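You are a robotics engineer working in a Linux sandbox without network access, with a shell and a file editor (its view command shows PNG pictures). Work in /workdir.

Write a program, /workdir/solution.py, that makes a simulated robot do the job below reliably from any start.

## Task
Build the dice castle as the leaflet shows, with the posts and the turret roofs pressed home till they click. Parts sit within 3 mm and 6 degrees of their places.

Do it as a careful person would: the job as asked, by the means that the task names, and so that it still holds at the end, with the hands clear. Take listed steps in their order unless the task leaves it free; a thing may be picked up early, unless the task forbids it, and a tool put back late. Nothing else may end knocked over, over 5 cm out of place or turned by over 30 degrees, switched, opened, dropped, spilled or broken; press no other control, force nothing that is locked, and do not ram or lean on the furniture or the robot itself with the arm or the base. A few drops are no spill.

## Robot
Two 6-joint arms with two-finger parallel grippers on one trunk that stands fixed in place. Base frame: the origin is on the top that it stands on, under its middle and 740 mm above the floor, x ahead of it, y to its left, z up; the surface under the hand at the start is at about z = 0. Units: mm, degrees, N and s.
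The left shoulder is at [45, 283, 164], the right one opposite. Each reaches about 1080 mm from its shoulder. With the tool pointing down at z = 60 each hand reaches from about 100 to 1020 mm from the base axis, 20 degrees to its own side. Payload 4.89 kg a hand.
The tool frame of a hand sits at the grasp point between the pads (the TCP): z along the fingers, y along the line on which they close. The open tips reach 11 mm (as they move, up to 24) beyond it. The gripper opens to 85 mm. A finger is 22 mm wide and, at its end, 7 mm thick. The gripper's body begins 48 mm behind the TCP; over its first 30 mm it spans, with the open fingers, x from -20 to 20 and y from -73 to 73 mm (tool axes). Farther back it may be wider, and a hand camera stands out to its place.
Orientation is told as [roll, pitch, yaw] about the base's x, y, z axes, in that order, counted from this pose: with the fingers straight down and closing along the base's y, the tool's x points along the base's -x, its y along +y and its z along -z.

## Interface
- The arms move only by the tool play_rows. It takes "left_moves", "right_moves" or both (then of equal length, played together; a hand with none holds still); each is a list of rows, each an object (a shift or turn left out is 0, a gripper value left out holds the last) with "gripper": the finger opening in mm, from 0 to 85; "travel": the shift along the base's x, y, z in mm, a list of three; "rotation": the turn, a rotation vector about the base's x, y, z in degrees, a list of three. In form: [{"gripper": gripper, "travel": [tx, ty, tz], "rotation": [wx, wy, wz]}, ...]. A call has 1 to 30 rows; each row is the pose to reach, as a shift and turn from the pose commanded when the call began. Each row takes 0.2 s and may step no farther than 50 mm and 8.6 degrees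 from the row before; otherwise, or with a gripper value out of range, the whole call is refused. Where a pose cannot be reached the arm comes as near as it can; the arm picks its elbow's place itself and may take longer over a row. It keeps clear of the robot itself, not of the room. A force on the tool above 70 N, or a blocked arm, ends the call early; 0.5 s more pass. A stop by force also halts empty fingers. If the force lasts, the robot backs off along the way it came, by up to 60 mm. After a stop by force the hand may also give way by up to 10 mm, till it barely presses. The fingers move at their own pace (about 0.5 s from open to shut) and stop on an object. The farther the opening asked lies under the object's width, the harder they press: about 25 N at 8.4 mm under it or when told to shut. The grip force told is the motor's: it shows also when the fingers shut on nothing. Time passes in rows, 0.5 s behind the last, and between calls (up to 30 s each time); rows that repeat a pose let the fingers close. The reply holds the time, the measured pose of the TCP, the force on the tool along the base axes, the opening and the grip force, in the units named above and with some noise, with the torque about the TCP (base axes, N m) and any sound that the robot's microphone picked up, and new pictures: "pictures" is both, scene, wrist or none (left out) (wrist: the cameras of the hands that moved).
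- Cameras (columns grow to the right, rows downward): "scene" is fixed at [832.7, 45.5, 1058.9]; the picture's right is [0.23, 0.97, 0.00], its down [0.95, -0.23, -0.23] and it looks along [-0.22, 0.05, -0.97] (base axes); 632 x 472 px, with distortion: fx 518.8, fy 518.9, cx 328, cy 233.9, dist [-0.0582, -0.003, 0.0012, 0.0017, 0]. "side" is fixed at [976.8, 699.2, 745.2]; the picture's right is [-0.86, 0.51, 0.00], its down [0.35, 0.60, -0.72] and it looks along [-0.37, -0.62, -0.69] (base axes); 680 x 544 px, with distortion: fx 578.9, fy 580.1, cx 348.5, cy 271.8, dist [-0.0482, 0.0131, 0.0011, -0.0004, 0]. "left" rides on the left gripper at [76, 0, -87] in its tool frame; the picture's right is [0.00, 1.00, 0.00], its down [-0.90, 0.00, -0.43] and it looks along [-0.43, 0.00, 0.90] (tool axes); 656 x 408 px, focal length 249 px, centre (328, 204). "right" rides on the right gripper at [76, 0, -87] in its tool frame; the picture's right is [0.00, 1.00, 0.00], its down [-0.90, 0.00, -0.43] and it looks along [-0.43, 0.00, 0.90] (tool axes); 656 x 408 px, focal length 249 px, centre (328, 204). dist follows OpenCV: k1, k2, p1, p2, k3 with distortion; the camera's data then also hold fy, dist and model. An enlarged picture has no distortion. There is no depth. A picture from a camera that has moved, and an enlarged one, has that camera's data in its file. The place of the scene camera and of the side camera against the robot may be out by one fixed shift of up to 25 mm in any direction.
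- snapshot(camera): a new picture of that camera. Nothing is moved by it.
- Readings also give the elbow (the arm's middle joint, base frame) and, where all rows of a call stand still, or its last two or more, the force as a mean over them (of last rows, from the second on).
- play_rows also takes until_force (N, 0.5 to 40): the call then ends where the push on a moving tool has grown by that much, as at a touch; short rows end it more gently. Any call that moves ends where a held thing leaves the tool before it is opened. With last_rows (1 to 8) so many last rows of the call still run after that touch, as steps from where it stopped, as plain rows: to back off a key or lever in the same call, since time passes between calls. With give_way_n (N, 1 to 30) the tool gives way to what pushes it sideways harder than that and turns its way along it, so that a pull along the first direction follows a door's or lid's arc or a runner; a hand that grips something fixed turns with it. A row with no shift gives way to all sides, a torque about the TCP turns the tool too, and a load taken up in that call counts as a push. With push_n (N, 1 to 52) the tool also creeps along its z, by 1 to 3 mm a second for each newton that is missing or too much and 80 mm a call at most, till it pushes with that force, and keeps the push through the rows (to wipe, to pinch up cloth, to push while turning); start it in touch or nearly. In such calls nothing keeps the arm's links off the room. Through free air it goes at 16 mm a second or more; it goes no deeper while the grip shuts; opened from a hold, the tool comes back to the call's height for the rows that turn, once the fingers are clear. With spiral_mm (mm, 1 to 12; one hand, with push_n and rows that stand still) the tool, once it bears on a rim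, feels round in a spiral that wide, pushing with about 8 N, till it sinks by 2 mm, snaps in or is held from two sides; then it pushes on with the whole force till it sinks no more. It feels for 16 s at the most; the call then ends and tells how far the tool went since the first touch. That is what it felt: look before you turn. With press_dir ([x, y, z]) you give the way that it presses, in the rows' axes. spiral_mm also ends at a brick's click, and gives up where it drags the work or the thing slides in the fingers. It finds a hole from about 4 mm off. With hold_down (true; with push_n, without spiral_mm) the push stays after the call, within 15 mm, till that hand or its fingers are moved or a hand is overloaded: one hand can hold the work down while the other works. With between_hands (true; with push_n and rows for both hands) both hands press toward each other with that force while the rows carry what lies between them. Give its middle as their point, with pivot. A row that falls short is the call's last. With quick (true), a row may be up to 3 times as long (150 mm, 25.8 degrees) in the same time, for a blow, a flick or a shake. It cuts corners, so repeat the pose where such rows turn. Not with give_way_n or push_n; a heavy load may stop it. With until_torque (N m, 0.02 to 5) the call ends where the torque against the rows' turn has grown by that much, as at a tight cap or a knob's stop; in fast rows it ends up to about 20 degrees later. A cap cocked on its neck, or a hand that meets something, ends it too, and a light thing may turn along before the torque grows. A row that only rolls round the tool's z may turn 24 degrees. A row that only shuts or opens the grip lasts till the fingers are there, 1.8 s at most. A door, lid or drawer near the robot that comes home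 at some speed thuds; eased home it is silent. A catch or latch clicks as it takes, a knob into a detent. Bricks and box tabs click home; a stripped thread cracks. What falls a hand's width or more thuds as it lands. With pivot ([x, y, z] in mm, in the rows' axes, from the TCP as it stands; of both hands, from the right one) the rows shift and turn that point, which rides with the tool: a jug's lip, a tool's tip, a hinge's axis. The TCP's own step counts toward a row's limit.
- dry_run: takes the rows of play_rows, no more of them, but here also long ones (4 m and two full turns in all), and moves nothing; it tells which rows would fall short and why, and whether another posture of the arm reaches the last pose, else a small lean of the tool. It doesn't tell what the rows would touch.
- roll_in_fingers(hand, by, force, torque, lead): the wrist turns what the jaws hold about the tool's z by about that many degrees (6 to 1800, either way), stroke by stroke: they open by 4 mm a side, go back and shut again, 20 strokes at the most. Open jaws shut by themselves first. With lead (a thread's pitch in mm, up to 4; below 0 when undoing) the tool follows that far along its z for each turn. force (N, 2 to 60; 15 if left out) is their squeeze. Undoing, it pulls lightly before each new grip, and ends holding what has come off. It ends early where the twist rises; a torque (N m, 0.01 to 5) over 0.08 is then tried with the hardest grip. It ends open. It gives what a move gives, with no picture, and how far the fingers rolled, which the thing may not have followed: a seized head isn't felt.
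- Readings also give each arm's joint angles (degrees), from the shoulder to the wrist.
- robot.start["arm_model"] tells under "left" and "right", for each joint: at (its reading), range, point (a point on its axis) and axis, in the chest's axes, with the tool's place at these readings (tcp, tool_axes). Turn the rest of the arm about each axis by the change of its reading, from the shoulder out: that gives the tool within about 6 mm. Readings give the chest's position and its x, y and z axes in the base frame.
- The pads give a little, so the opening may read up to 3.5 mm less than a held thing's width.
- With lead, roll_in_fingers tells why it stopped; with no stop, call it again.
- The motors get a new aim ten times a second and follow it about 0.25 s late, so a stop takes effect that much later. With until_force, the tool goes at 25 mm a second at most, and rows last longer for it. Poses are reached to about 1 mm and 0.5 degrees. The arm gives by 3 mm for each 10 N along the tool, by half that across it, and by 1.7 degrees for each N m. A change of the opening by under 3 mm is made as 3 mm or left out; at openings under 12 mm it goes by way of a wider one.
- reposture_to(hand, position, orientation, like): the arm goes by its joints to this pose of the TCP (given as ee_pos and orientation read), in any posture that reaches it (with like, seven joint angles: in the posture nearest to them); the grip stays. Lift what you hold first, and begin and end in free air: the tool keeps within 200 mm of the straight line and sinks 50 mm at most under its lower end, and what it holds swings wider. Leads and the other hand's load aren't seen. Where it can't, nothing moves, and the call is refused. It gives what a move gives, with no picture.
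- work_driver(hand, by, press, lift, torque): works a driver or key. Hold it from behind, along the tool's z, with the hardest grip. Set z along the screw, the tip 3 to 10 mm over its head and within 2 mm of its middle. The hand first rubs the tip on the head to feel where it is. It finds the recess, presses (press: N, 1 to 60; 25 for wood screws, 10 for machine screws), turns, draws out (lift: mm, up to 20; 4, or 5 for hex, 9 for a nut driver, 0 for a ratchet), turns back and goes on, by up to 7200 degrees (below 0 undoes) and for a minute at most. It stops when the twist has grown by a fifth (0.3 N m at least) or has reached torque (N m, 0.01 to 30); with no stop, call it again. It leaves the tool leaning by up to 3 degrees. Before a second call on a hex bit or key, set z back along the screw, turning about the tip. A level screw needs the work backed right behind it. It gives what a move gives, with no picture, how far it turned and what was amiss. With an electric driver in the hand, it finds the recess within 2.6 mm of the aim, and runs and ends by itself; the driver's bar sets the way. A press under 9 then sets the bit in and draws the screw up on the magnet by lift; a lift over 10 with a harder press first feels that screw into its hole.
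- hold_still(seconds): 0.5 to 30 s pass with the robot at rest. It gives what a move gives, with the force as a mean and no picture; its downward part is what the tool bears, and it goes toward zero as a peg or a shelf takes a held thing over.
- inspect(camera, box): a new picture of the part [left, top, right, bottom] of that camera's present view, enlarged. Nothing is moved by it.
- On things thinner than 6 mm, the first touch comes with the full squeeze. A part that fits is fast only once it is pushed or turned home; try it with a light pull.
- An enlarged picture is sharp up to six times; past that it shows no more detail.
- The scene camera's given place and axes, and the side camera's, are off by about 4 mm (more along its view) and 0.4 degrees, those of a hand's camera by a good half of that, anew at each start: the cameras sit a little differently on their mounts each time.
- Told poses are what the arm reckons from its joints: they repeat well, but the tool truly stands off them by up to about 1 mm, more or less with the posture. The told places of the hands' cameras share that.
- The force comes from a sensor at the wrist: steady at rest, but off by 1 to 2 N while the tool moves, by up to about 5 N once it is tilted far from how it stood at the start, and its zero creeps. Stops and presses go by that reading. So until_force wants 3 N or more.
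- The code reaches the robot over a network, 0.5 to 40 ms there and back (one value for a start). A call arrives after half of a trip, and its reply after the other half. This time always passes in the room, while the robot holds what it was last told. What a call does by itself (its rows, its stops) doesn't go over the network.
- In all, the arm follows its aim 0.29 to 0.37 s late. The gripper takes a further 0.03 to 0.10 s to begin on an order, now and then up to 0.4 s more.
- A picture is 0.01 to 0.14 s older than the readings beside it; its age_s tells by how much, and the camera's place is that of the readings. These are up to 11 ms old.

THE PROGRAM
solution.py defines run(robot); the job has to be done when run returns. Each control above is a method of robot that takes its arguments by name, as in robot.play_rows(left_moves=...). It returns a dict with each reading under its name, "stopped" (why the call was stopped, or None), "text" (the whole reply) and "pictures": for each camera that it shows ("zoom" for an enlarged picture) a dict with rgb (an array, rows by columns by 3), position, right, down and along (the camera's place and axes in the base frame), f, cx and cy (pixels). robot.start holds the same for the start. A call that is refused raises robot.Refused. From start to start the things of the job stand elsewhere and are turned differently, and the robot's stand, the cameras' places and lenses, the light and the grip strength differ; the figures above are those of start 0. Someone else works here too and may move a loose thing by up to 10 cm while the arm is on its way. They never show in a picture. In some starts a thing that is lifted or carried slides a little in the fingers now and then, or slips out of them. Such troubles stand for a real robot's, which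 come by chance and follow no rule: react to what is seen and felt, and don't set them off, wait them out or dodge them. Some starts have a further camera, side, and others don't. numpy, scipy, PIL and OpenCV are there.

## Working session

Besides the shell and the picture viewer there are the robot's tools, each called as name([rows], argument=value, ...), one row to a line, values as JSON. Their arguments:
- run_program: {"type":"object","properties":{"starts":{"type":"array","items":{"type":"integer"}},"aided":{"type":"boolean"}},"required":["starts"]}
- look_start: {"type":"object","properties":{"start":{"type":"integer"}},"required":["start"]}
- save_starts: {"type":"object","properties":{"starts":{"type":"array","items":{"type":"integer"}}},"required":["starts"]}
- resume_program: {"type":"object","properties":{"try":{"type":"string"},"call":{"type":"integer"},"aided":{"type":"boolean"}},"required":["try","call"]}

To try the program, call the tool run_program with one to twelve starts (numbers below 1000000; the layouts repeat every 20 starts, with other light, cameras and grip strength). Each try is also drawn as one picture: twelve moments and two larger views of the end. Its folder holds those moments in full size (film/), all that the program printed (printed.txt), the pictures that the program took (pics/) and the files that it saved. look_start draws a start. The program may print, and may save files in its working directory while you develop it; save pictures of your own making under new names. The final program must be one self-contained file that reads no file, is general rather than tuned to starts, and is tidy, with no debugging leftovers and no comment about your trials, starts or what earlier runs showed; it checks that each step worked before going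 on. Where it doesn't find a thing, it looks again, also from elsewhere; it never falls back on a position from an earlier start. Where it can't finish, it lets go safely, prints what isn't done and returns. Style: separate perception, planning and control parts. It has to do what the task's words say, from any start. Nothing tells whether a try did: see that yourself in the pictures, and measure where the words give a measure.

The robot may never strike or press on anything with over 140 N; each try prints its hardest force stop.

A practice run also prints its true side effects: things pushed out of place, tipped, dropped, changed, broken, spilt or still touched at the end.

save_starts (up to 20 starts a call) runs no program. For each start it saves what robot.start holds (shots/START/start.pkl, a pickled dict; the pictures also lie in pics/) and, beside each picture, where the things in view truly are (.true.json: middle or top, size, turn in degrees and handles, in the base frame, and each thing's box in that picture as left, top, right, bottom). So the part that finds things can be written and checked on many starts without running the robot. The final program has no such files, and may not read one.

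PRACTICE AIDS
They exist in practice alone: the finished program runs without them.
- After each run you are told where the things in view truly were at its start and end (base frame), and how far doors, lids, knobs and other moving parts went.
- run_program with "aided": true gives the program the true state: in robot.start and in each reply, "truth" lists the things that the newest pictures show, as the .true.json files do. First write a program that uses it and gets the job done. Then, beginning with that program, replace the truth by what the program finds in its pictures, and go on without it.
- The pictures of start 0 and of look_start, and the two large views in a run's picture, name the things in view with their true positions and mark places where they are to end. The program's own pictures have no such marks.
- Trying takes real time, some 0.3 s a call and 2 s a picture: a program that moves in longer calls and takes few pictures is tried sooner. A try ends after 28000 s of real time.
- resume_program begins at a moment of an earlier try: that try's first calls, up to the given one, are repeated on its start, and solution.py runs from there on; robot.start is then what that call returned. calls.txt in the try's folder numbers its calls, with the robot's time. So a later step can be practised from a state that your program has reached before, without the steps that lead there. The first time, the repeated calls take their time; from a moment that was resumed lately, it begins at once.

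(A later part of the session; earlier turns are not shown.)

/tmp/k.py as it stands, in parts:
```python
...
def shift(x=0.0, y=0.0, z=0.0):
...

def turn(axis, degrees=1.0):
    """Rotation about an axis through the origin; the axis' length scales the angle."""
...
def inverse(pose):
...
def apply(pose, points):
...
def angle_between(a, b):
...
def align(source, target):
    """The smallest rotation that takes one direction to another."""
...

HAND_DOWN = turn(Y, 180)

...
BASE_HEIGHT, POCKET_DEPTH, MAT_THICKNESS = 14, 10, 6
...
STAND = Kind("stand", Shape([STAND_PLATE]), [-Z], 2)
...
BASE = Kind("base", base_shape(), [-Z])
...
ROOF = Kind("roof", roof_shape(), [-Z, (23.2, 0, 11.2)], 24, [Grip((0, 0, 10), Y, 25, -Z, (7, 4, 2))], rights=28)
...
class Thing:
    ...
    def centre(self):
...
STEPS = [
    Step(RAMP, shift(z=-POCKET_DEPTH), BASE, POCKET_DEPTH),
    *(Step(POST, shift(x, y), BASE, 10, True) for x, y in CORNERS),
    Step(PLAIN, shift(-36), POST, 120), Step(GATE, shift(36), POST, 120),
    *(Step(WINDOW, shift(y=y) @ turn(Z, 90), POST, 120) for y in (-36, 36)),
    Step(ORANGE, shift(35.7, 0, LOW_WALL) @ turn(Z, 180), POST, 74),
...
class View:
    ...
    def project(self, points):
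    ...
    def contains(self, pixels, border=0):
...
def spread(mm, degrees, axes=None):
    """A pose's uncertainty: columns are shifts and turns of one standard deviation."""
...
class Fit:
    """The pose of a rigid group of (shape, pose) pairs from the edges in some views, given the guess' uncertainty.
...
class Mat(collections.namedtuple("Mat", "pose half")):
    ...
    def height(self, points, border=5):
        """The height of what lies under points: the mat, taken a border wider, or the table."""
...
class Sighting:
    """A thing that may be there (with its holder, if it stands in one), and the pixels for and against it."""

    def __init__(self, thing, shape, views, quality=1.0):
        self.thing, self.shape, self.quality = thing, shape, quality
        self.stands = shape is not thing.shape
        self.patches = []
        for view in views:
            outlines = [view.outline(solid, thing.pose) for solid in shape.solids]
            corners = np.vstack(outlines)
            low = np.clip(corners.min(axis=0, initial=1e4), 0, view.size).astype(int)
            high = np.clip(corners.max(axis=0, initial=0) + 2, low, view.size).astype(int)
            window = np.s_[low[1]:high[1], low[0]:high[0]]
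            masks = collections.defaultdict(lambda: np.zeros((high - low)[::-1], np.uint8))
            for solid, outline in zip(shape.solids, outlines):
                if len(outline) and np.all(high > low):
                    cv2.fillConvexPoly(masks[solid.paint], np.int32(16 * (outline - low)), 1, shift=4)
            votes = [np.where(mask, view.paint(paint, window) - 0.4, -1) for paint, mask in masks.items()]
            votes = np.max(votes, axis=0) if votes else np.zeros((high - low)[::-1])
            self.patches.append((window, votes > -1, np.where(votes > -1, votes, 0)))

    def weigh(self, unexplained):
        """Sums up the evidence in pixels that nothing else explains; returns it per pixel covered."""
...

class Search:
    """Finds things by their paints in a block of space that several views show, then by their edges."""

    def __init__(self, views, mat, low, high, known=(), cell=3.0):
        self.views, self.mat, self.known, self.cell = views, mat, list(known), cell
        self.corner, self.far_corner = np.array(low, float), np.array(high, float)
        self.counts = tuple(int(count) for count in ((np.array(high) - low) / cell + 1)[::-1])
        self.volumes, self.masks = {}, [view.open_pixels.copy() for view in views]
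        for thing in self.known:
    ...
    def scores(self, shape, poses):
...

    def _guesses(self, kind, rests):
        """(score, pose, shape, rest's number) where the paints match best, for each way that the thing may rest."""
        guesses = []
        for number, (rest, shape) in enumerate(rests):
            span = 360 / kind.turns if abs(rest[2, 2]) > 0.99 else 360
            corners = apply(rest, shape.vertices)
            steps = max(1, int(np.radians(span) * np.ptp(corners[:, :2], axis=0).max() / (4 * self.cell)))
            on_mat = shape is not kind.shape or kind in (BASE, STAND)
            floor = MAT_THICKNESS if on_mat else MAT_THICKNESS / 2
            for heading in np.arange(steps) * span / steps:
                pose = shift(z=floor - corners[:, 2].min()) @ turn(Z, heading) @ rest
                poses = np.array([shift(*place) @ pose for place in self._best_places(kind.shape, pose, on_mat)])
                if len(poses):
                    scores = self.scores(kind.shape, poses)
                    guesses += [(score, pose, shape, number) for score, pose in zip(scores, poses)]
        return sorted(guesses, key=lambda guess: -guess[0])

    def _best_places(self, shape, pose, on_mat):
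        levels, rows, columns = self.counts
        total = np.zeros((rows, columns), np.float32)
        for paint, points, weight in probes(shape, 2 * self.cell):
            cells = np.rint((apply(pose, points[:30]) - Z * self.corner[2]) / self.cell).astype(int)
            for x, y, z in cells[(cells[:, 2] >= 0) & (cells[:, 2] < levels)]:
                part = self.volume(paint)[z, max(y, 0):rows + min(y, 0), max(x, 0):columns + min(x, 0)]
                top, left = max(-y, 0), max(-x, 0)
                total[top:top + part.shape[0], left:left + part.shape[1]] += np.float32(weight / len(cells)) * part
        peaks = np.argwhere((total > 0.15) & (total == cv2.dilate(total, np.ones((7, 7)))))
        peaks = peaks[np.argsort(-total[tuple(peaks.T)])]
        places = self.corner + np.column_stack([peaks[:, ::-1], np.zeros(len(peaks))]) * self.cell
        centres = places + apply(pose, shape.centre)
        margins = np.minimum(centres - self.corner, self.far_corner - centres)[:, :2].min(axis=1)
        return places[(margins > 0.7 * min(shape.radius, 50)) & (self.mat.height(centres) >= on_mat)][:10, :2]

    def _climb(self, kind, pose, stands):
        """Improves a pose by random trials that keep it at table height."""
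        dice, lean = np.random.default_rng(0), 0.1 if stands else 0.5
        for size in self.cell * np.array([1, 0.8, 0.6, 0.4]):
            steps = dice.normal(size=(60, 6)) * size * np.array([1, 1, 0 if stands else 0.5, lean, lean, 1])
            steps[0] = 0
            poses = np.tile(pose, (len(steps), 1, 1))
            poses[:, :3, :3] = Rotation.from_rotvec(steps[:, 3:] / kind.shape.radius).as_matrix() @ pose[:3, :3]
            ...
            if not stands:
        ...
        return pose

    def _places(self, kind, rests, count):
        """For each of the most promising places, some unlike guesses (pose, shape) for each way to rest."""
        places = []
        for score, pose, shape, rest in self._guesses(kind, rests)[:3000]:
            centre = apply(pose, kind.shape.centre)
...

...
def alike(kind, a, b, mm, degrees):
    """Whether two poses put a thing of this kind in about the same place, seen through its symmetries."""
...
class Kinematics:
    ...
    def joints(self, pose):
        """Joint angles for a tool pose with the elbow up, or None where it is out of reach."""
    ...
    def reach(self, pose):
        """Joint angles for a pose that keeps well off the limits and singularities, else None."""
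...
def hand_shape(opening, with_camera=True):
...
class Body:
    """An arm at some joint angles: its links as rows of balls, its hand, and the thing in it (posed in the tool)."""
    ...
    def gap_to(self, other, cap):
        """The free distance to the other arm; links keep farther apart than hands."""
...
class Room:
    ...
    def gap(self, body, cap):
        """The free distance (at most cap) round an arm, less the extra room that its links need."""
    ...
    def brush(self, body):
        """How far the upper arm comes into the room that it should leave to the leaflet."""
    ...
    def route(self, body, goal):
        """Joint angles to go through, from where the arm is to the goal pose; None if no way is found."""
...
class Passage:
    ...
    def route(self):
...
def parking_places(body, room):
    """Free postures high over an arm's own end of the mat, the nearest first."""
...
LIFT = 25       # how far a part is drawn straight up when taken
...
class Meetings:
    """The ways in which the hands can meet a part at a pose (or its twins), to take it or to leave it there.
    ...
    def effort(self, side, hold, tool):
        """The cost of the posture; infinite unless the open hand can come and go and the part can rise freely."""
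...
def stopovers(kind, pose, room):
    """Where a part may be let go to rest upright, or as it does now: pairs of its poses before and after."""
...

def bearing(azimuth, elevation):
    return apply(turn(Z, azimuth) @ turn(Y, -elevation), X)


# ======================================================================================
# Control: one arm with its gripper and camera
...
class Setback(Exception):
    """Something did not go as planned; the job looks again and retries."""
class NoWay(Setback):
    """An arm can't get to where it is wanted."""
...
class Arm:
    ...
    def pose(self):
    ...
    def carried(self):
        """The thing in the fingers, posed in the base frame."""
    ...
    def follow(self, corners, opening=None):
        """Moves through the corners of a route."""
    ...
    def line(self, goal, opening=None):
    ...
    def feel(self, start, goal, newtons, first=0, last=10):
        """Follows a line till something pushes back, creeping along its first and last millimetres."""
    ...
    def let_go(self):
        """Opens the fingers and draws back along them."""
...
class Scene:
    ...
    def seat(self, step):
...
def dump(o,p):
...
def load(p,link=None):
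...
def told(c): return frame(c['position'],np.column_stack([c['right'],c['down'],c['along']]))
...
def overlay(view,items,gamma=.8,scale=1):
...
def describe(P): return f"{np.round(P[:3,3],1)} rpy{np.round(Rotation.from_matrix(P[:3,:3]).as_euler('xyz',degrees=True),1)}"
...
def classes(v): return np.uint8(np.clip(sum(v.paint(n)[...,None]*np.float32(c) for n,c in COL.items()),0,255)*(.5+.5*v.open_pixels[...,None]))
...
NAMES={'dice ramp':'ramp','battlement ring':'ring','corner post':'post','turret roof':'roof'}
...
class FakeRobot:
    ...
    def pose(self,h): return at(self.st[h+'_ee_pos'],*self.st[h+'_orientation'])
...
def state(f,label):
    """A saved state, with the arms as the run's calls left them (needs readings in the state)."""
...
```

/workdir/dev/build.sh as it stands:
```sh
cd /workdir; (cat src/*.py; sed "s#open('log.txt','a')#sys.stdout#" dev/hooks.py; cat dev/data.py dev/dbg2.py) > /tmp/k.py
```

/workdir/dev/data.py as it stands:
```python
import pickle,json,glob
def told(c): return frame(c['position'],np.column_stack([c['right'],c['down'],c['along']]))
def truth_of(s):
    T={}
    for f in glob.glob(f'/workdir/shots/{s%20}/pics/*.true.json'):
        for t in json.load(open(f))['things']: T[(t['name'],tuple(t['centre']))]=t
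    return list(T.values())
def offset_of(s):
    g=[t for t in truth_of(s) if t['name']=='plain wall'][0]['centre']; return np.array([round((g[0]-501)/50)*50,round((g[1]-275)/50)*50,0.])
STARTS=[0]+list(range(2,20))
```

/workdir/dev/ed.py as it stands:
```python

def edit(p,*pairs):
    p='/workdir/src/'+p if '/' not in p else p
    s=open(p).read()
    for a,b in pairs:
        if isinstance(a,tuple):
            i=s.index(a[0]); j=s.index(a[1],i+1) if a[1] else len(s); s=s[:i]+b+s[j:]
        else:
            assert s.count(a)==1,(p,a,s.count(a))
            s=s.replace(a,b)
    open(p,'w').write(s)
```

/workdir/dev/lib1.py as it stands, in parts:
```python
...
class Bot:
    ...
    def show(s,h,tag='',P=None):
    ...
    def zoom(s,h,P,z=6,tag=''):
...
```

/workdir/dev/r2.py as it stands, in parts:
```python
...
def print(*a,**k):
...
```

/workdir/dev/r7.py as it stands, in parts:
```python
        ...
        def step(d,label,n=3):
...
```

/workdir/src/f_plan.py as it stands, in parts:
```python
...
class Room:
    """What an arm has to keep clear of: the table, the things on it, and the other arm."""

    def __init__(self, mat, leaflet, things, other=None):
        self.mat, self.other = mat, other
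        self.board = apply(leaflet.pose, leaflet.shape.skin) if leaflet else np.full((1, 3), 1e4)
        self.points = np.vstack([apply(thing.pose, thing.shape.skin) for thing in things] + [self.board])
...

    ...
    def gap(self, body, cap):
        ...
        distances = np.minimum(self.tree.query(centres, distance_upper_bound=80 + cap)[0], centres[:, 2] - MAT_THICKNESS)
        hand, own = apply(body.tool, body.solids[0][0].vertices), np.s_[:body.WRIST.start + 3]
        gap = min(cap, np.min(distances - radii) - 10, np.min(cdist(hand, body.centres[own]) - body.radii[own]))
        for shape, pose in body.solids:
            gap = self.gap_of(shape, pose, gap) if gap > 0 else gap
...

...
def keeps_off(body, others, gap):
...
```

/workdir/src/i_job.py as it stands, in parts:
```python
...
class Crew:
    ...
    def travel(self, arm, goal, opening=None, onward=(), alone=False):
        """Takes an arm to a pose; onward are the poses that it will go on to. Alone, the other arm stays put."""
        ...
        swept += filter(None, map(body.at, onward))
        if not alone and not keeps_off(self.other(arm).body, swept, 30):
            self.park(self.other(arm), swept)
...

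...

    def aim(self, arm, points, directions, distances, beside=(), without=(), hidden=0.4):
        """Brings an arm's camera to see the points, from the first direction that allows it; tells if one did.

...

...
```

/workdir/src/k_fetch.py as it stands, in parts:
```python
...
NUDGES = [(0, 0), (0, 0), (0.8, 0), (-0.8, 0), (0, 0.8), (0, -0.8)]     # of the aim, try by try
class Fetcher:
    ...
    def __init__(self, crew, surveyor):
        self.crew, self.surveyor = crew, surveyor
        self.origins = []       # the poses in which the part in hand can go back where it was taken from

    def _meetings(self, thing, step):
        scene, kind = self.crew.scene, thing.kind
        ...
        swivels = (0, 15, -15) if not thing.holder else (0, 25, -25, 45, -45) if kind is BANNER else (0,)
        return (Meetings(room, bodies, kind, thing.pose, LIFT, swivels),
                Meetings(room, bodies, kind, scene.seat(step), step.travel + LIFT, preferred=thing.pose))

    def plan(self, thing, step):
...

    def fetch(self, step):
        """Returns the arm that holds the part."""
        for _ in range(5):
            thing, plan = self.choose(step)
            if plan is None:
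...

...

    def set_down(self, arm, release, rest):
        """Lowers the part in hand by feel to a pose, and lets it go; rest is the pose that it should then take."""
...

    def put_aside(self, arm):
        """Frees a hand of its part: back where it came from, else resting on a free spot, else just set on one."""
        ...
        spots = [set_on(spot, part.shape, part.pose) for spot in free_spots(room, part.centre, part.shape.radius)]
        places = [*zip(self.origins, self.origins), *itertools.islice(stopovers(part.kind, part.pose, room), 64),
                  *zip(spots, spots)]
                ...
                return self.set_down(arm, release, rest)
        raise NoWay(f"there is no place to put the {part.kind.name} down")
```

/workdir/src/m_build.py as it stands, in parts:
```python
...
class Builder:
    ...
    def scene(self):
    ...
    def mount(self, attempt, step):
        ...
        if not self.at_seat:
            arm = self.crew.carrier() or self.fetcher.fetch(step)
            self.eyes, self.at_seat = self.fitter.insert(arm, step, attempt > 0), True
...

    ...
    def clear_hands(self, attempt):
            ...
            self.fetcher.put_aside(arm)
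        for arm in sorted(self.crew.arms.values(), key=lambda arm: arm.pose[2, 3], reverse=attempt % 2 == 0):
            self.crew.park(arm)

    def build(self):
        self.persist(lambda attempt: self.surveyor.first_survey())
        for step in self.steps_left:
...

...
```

```bash
cd /workdir; sh dev/build.sh; cat > /tmp/q1.py <<'E'
exec(open('/tmp/k.py').read())
np.set_printoptions(suppress=True,linewidth=200,precision=1)
B=state('/workdir/runs/024_start40','13a1'); arm=B.crew.arms['right']; sc=B.scene
print(describe(arm.pose), 'carried',describe(arm.carried.pose),arm.carried.centre, apply(arm.carried.pose,ROOF.shape.vertices)[:,2].min())
b=arm.body; print(b.angles, 'hand low',[round(apply(b.tool,s.vertices)[:,2].min(),1) for s in hand_shape(25).solids])
print('balls',np.round(b.centres[-12:]), (b.centres[:,2]-b.radii)[-12:])
E
python3 /tmp/q1.py; ls runs/024_start40/film; python3 tools_montage.py /tmp/m.png 2 1.0 runs/024_start40/film/1[01]*.png runs/024_start32/film/1[01]*.png
```

```text
[ 611.7 -298.6   48.9] rpy[179.9 -77.   90.1] carried [ 611.7 -286.6   36.2] rpy[-0. 28. 90.] [ 611.7 -278.8   50.9] 30.825734790599
[-25.5  37.6 104.5  80.3  28.4  25.2] hand low [np.float64(40.2), np.float64(30.8), np.float64(102.2), np.float64(32.8), np.float64(36.0), np.float64(37.4), np.float64(34.8), np.float64(32.8), np.float64(36.1), np.float64(37.5), np.float64(34.8)]
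balls [[ 490. -625.  222.]
 [ 511. -635.  191.]
 [ 503. -653.  191.]
 [ 525. -607.  191.]
 [ 547. -561.  191.]
 [ 569. -514.  191.]
 [ 560. -510.  211.]
 [ 577. -518.  175.]
 [ 594. -526.  139.]
 [ 612. -535.  103.]
 [ 612. -535.  103.]
 [ 612. -554.  108.]] [176.4 145.5 147.5 147.5 147.5 147.5 166.9 131.   95.2  59.4  59.4  63.9]
00_0s.png
01_47s.png
02_119s.png
03_179s.png
04_255s.png
05_355s.png
06_504s.png
07_687s.png
08_947s.png
09_1111s.png
10_1297s.png
11_1502s.png
```

View /tmp/m.png

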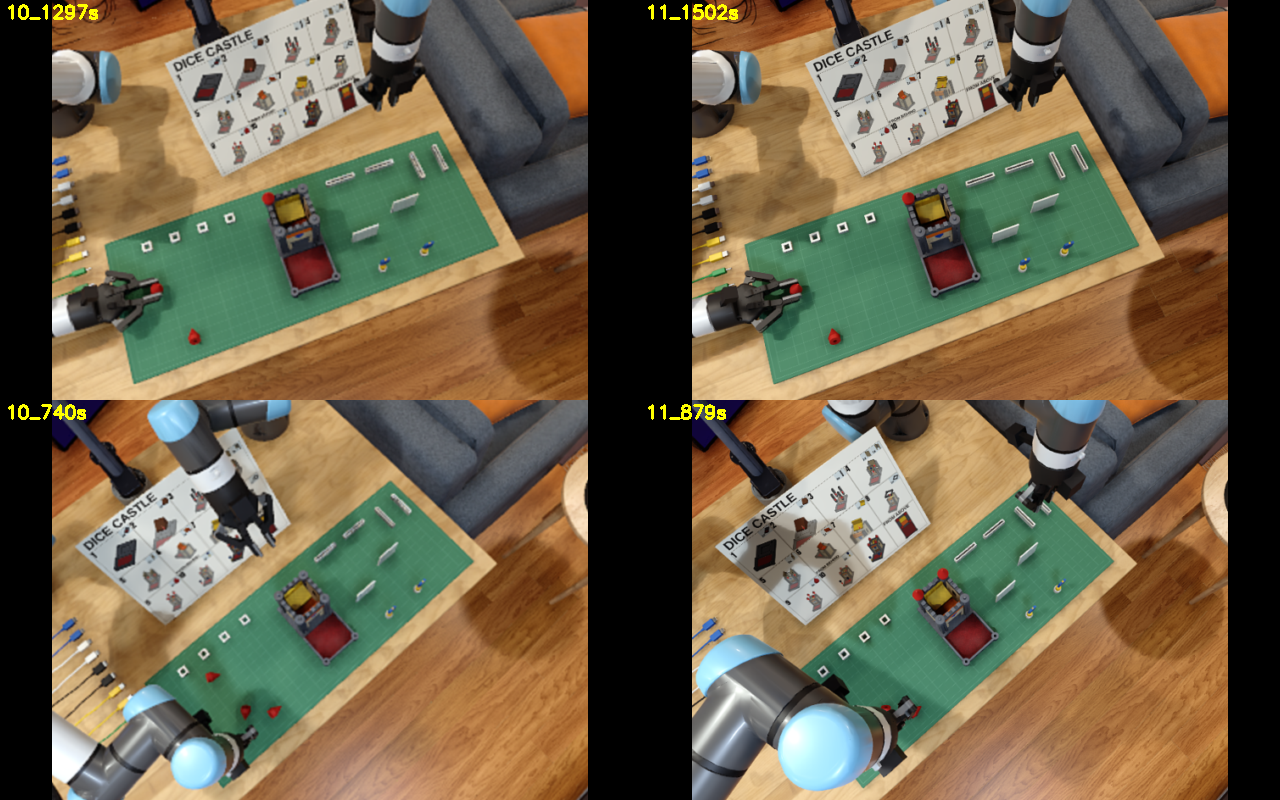

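```bash
cd /workdir; ls runs/024_start32/pics | tail -6; grep -n "" runs/024_start32/calls.txt | tail -8;  cat > /tmp/q1.py <<'E'
exec(open('/tmp/k.py').read())
np.set_printoptions(suppress=True,linewidth=200,precision=1)
f='/workdir/runs/024_start32'
B=state(f,13); sc=B.scene
sc.loose=[t for t in sc.loose if np.linalg.norm(t.centre[:2]-(559,-140))>20]; sc.castle.append(Thing(ROOF,sc.seat(STEPS[13])))
js=sorted(glob.glob(f+'/pics/*zoom.json'))[-2:]
bodies={}
for j,side in zip(js,('right','left')):
    arm=B.crew.arms[side]; tool=told(json.load(open(j)))@inverse(arm.mount)
    b=Body(arm.kinematics,arm.kinematics.joints(tool),38); bodies[side]=b; print(side,describe(tool),b.angles, 'reach',arm.kinematics.reach(tool))
print('gap between',bodies['right'].gap_to(bodies['left'],100),bodies['left'].gap_to(bodies['right'],100))
for side,o in(('right','left'),('left','right')):
  for other in (bodies[o],None):
    room=sc.room(other); b=bodies[side]; print(side,other is not None,'gap',room.gap(b,14),'brush',room.brush(b))
    for p in itertools.islice(parking_places(b,room),3):
        t=time.time(); r=room.route(b,p.tool); print('  ',p.angles,None if r is None else len(r),round(time.time()-t,1))
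pickle.dump({s:b.angles for s,b in bodies.items()},open('/tmp/ang.pkl','wb'))
E
python3 /tmp/q1.py
```

```text
440_zoom.json
440_zoom.png
444_zoom.json
444_zoom.png
445_zoom.json
445_zoom.png
395:395 832.3 s inspect
396:396 836.3 s play_rows
397:397 837.6 s play_rows
398:398 839.1 s play_rows
399:399 839.1 s inspect
400:400 839.1 s inspect
401:401 871.6 s play_rows
402:402 879.4 s play_rows
right [495.6 220.1 180.9] rpy[-177.4   74.9  137.4] [ 62.3  64.4  29.9  45.8 156.9 140.2] reach [ 62.3  64.4  29.9  45.8 156.9 140.2]
left [534.8  84.9 326.9] rpy[ 156.8   27.8 -153.9] [ 35.5  17.3  77.   84.3 124.4  70.4] reach [ 35.5  17.3  77.   84.3 124.4  70.4]
gap between 59.480516812520236 59.480516812520236
right True gap 14 brush 0.0
   [15.2 38.6 36.3 74.9 90.  15.2] None 2.3
   [15.2 36.4 51.9 88.3 90.  15.2] None 2.4
   [ 7.  31.  48.8 79.8 90.   7. ] None 2.6
right False gap 14 brush 0.0
   [15.2 38.6 36.3 74.9 90.  15.2] 3 0.8
   [15.2 36.4 51.9 88.3 90.  15.2] 3 0.9
   [ 7.  31.  48.8 79.8 90.   7. ] 3 0.3
left True gap 14 brush 0.0
   [-8.3  6.6 81.7 88.3 90.  -8.3] 4 0.1
   [-8.3  7.4 92.5 99.9 90.  -8.3] 4 0.1
   [-19.2   6.6  81.7  88.3  90.  -19.2] 4 0.1
left False gap 14 brush 0.0
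   [-8.3  6.6 81.7 88.3 90.  -8.3] 4 0.1
   [-6.7 25.2 69.3 94.5 90.  -6.7] 4 0.1
   [-6.7 25.5 57.1 82.6 90.  -6.7] 4 0.1
```

```bash
cd /workdir; cat > /tmp/e.py <<'E'
exec(open('/workdir/dev/ed.py').read())
edit('i_job.py',
 (("""        if not alone and not keeps_off(""","    def aim("),
 '''        if not alone and not keeps_off(self.other(arm).body, swept, 30) and not self.park(self.other(arm), swept):
            self.park_both()
            return self.travel(arm, goal, opening, alone=True)
        self.scene.is_leaflet_brushed |= max(map(room.brush, swept)) > 4
        return arm.follow(corners, opening)

    def park(self, arm, swept=()):
        """Takes an arm up and to its own side, clear of the given postures of the other; tells if there was a way."""
        room = self.scene.room(self.other(arm).body)
        places = (body for body in parking_places(arm.body, room) if keeps_off(body, swept, 30))
        for body in itertools.islice(places, 4):
            if corners := room.route(arm.body, body.tool):
                arm.follow(corners)
                return True
        return False

    def park_both(self):
        """Parks the arms in whichever order they leave each other room."""
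        waiting = [arm for arm in self.arms.values() if not self.park(arm)]
        if not all(map(self.park, waiting)):
            raise NoWay("the arms can't make way")

'''))
edit('m_build.py',
 (("        for arm in sorted(self.crew.arms.values(), key=lambda arm: arm.pose[2, 3]","\n    def build"),"        self.crew.park_both()\n"),
 ("self.fetcher.fetch(step)","self.fetcher.fetch(step, attempt)"))
edit('f_plan.py',
 ("""        hand, own = apply(body.tool, body.solids[0][0].vertices), np.s_[:body.WRIST.start + 3]
        gap = min(cap, np.min(distances - radii) - 10, np.min(cdist(hand, body.centres[own]) - body.radii[own]))
""","""        corners, own = body.solids[0][0].vertices, np.s_[:body.WRIST.start + 3]
        hand = apply(body.tool, corners)
        gap = min(cap, np.min(distances - radii) - 10, np.min(cdist(hand, body.centres[own]) - body.radii[own]),
                  hand[corners[:, 2] < -80, 2].min() - self.CLUTTER)
"""),
 ('''and the other arm."""

    def __init__(self, mat, leaflet''','''and the other arm."""

    CLUTTER = 16        # the height of flat things that may lie about the mat

    def __init__(self, mat, leaflet'''))
edit('k_fetch.py',
 (("    def set_down(","    def put_aside"),
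 '''    def set_down(self, arm, release, rest, slack=np.inf):
        """Lowers the part in hand by feel to within slack of a pose, and lets it go; it should then come to rest."""
        kind, tool = arm.load.kind, release @ inverse(arm.load.pose)
        self.crew.travel(arm, shift(z=LIFT) @ tool, onward=[tool])
        for nudge in NUDGES[1:]:
            arm.feel(shift(*nudge, LIFT) @ tool, shift(*nudge, -8) @ tool, 4, first=16, last=16)
            if arm.pose[2, 3] < tool[2, 3] + slack:
                self.crew.scene.loose.append(Thing(kind, rest))
                return arm.let_go()
            arm.line(shift(z=LIFT) @ tool)
        self.origins = []
        raise Setback(f"the {kind.name} doesn't go back to where it was")

'''),
 (("        places = [*zip(self.origins","        raise NoWay(f\"there is no place"),
 '''        places = [(origin, origin, 4) for origin in self.origins]
        places += [*itertools.islice(stopovers(part.kind, part.pose, room), 64), *zip(spots, spots)]
        for limit, place in itertools.product((5, 30), places):
            tool = place[0] @ hold.tool
            if tool[2, 2] < 0.1 and meetings.effort(arm.side, hold, tool) < limit:
                return self.set_down(arm, *place)
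'''),
 ("""    def fetch(self, step):
        \"\"\"Returns the arm that holds the part.\"\"\"
        for _ in range(5):
""","""    def fetch(self, step, setbacks):
        \"\"\"Returns the arm that holds the part.\"\"\"
        for stopovers_made in range(5):
            self.whim = 0.6 * max(setbacks + stopovers_made - 1, 0)
"""),
 ("""where it was taken from
""","""where it was taken from
        self.whim = 0           # how much chance adds to the costs, so that a plan that has failed isn't repeated
"""),
 ("""        return (Meetings(room, bodies, kind, thing.pose, LIFT, swivels),
                Meetings(room, bodies, kind, scene.seat(step), step.travel + LIFT, preferred=thing.pose))
""","""        source = Meetings(room, bodies, kind, thing.pose, LIFT, swivels)
        source.costs += self.whim * self.dice.random((len(source.costs), 1))
        return source, Meetings(room, bodies, kind, scene.seat(step), step.travel + LIFT, preferred=thing.pose)
"""),
 ("""        self.crew, self.surveyor = crew, surveyor
""","""        self.crew, self.surveyor, self.dice = crew, surveyor, np.random.default_rng(0)
"""))
E
python3 /tmp/e.py; ls runs/02[34]*/search*.pkl | wc -l; du -sh runs; df -h /workdir | tail -1
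```

```text
93
3.8G	runs
/dev/vda        252G  5.3G   76G   7% /
```

```bash
cd /workdir; cat > /tmp/e.py <<'E'
exec(open('/workdir/dev/ed.py').read())
edit('e_find.py',
 ("    def __init__(self, thing, shape, views, quality=1.0):\n        self.thing, self.shape, self.quality = thing, shape, quality\n",
  "    def __init__(self, thing, shape, views, fit=None):\n        self.thing, self.shape = thing, shape\n        self.quality, self.support = (fit.quality, fit.support) if fit else (1.0, 0.0)\n"),
 ("class Search:",'''# A way to lie: the turn, the shape (with its holder, if it stands in one), and the heights of its lowest point.
Rest = collections.namedtuple("Rest", "pose shape floors")


def usual_rests(kind):
    is_on_mat = lambda shape: shape is not kind.shape or kind in (BASE, STAND)
    return [Rest(pose, shape, (MAT_THICKNESS,) * 2 if is_on_mat(shape) else (0, MAT_THICKNESS))
            for pose, shape in kind.rests]


def laid_out_rests(kind):
    """Things that only fall over by mishap stand in their holders."""
    return usual_rests(kind)[-1:] if kind.is_slender else usual_rests(kind)


def odd_rests(kind):
    """A thing that has dropped may also lie on top of others, or lean on them in any way."""
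    downs = [bearing(azimuth, elevation) for elevation in range(-90, 91, 18)
             for azimuth in np.arange(0, 360 / kind.turns, 18 / max(np.cos(np.radians(elevation)), 0.01))]
    raised = [Rest(pose, shape, (low, low + 10)) for pose, shape in kind.rests if shape is kind.shape for low in (6, 16)]
    return usual_rests(kind) + raised + [Rest(align(down, -Z), kind.shape, (0, 12)) for down in downs]


class Search:'''),
 (("    def _guesses(","    def _best_places"),
 '''    def _guesses(self, kind, rests):
        """(score, pose, rest) where the paints match best, for each way that the thing may rest."""
        guesses = []
        for rest in rests:
            span = 360 / kind.turns if abs(rest.pose[2, 2]) > 0.99 else 360
            corners = apply(rest.pose, rest.shape.vertices)
            steps = max(1, int(np.radians(span) * np.ptp(corners[:, :2], axis=0).max() / (4 * self.cell)))
            for heading in np.arange(steps) * span / steps:
                pose = shift(z=np.mean(rest.floors) - corners[:, 2].min()) @ turn(Z, heading) @ rest.pose
                places = self._best_places(kind.shape, pose, rest.floors[0] > 0)
                if len(places):
                    poses = np.array([shift(*place) @ pose for place in places])
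                    guesses += [(score, pose, rest) for score, pose in zip(self.scores(kind.shape, poses), poses)]
        return sorted(guesses, key=lambda guess: -guess[0])

'''),
 (("    def _climb(","        places = []\n        while pool"),
 '''    def _climb(self, kind, pose, rest):
        """Improves a pose by random trials that keep it at its rest's height."""
        dice, stands = np.random.default_rng(0), rest.shape is not kind.shape
        freedom = np.array([1, 1, 0, 0.1, 0.1, 1] if stands else [1, 1, 0.5, 0.5, 0.5, 1])
        for size in self.cell * np.array([1, 0.8, 0.6, 0.4]):
            steps = dice.normal(size=(60, 6)) * size * freedom
            steps[0] = 0
            poses = np.tile(pose, (len(steps), 1, 1))
            poses[:, :3, :3] = Rotation.from_rotvec(steps[:, 3:] / kind.shape.radius).as_matrix() @ pose[:3, :3]
            poses[:, :3, 3] = apply(pose, kind.shape.centre) + steps[:, :3] - poses[:, :3, :3] @ kind.shape.centre
            if not stands:
                lowest = (poses[:, 2, :3] @ kind.shape.vertices.T).min(axis=1) + poses[:, 2, 3]
                poses[:, 2, 3] += np.clip(lowest, *rest.floors) - lowest
            pose = poses[np.argmax(self.scores(kind.shape, poses))]
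        return pose

    def _places(self, kind, rests, count):
        """For each of the most promising places, some unlike guesses (pose, rest) for each way to rest."""
        places = []
        for score, pose, rest in self._guesses(kind, rests)[:3000]:
            centre = apply(pose, kind.shape.centre)
            near = [place for place in places if np.hypot(*(place[0] - centre)[:2]) < min(kind.shape.radius, 30)]
            if not near and len(places) < count and (not places or score > 0.35 * places[0][1]):
                places.append((centre, score, [(pose, rest)]))
            elif near and score > 0.5 * near[0][1] and len(near[0][2]) < 50:
                rivals = [other for other, other_rest in near[0][2] if other_rest is rest]
                if len(rivals) < 4 and not any(alike(kind, pose, other, 1000, 35) for other in rivals):
                    near[0][2].append((pose, rest))
        return [guesses for _, _, guesses in places]

    def _sightings(self, kind, guesses):
        """Fits those guesses at a place whose outlines agree best with the views."""
        rough = [Sighting(Thing(kind, self._climb(kind, pose, rest)), rest.shape, self.views) for pose, rest in guesses]
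        rough = sorted((guess for guess in rough if guess.weigh(self.masks) > 0), key=lambda guess: -guess.worth)
        for guess in rough[:8]:
            if guess.worth > 0.5 * rough[0].worth:
                pose, per_mm = guess.thing.pose, np.degrees(1 / guess.shape.radius)
                rounds = [((3, 3, 0.6), (1.2, 1.2, 4 * per_mm))] if guess.stands else [
                    ((4.5, 4.5, 2), np.array([1.5, 1.5, 6]) * per_mm), (2, 2.5 * per_mm)]
                for mm, degrees in rounds:
                    fit = Fit([(guess.shape, pose)], spread(mm, degrees), self.views, self.known, (1, 0.3, 0), most=60)
                    pose = fit.pose
                if fit.support > 0.35:
                    yield Sighting(Thing(kind, pose), guess.shape, self.views, fit)

    def find(self, wanted, rests_of=usual_rests):
        """Sightings of up to so many things of each kind: those that explain most of what the views show."""
        pool, unexplained = [], [mask.copy() for mask in self.masks]
        for kind in wanted:
            similar = sum(count for other, count in wanted.items() if other.paint == kind.paint)
            for guesses in self._places(kind, rests_of(kind), similar + 4):
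                pool += self._sightings(kind, guesses)
'''))
edit('g_choose.py',(("\n\ndef bearing(",None),""))
edit('a_geometry.py',("HAND_DOWN = turn","""def bearing(azimuth, elevation):
    return apply(turn(Z, azimuth) @ turn(Y, -elevation), X)


HAND_DOWN = turn"""))
E
python3 /tmp/e.py; tail -3 src/g_choose.py; sh dev/build.sh; cat > /tmp/s1.py <<'E'
import os; os.environ['OPENBLAS_NUM_THREADS']='1'
exec(open('/tmp/k.py').read())
np.set_printoptions(suppress=True,linewidth=200,precision=0)
def res(S,kind,rests,T):
    t=time.time(); f=S.find({kind:1},rests)
    if not f: return f'-- ({time.time()-t:.0f}s)'
    s=f[0]; th=s.thing; c=[x for x in T if NAMES.get(x['name'],x['name'])==kind.name]
    x=min(c,key=lambda x:np.linalg.norm(x['centre']-th.centre))
    return f"e{np.linalg.norm(x['centre']-th.centre):.0f} t{angle_between(th.pose[:3,2],Z):.0f}/{x['tilt']} s{s.support:.2f} q{s.quality:.2f} w{s.weigh(S.masks):.2f} {s.worth:.0f} ({time.time()-t:.0f}s)"
for f in sys.argv[1:]:
    views,low,high,cell,known,mat,wanted,T=load(f); kind=next(iter(wanted))
    S=Search(views,mat,low,high,known,cell)
    print(f[9:].replace('/search',':')[:-4],kind.name[:6],len(views),'c%.1f'%cell,res(S,kind,usual_rests,T),'|',res(S,kind,odd_rests,T) if os.environ.get('ODD','1')=='1' else '',flush=True)
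E
ls runs/023_start51/search*.pkl | head -12 | xargs -n 6 -P 2 python3 /tmp/s1.py
```

```text
                cost = lean_cost(tool) + stride(body.angles, angles) / 700 + 0.3 * (rank + step) + abs(dip - 15) / 40
                options.append((cost, len(options), angles))
    return (body.bent(angles) for _, _, angles in sorted(options))
start51:076 gate w 3 c2.8 -- (0s) | -- (5s)
start51:077 gate w 3 c3.0 -- (1s) | e1 t106/106 s0.82 q0.28 w0.14 288 (9s)
start51:082 gate w 8 c3.0 -- (2s) | -- (21s)
start51:078 gate w 8 c3.0 -- (2s) | -- (21s)
start51:083 gate w 8 c3.0 e238 t91/106 s0.81 q0.38 w0.19 343 (3s) | e239 t90/106 s0.85 q0.39 w0.19 362 (21s)
start51:084 gate w 2 c2.8 -- (2s) | e282 t90/106 s0.36 q0.19 w0.51 2840 (9s)
start51:079 gate w 8 c3.0 e239 t90/106 s0.83 q0.35 w0.19 319 (3s) | e239 t89/106 s0.88 q0.31 w0.19 303 (22s)
start51:085 gate w 3 c3.0 e335 t90/106 s0.45 q0.25 w0.49 1374 (2s) | e336 t89/106 s0.45 q0.26 w0.49 1449 (13s)
start51:080 gate w 2 c2.8 -- (1s) | e271 t92/106 s0.40 q0.17 w0.44 870 (9s)
start51:086 gate w 2 c2.8 e341 t91/106 s0.35 q0.15 w0.54 2619 (2s) | e341 t91/106 s0.35 q0.15 w0.54 2619 (7s)
start51:081 gate w 3 c3.0 -- (2s) | -- (11s)
start51:087 gate w 2 c3.0 -- (1s) | -- (8s)
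```

```bash
cd /workdir; cat > /tmp/s2.py <<'E'
import os; os.environ['OPENBLAS_NUM_THREADS']='1'
exec(open('/tmp/k.py').read())
rows=[]
for f in sys.argv[1:]:
    views,low,high,cell,known,mat,wanted,T=load(f); kind=next(iter(wanted))
    S=Search(views,mat,low,high,known,cell); found=S.find({kind:1},odd_rests if os.environ.get('ODD') else usual_rests)
    c=[x for x in T if NAMES.get(x['name'],x['name'])==kind.name]
    p=found[0].thing.centre if found else c[0]['centre']
    vs=[v for v in views if v.contains(v.project(p),10)][:3]
    ims=[overlay(v,[(s.shape,s.thing.pose) for s in found]) for v in vs]
    cl=[classes(v) for v in vs]
    while len(ims)<3: ims.append(ims[0]*0); cl.append(ims[0]*0)
    rows.append(np.hstack(ims))
    if os.environ.get('CL'): rows.append(np.hstack(cl))
    print(f,found and describe(found[0].thing.pose))
im=np.vstack(rows); cv2.imwrite('/tmp/m.png',cv2.resize(im,None,fx=.8,fy=.8,interpolation=cv2.INTER_AREA))
E
CL=1 ODD=1 python3 /tmp/s2.py runs/023_start51/search0{77,83,85}.pkl
```

```text
runs/023_start51/search077.pkl [500.5 170.2  63.1] rpy[-105.6   -0.2 -179.9]
runs/023_start51/search083.pkl [339.4  -1.3   4.3] rpy[ 58.5  89.2 -27.7]
runs/023_start51/search085.pkl [282.8 -71.2  -0.3] rpy[-46.9  87.8 136.6]
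```

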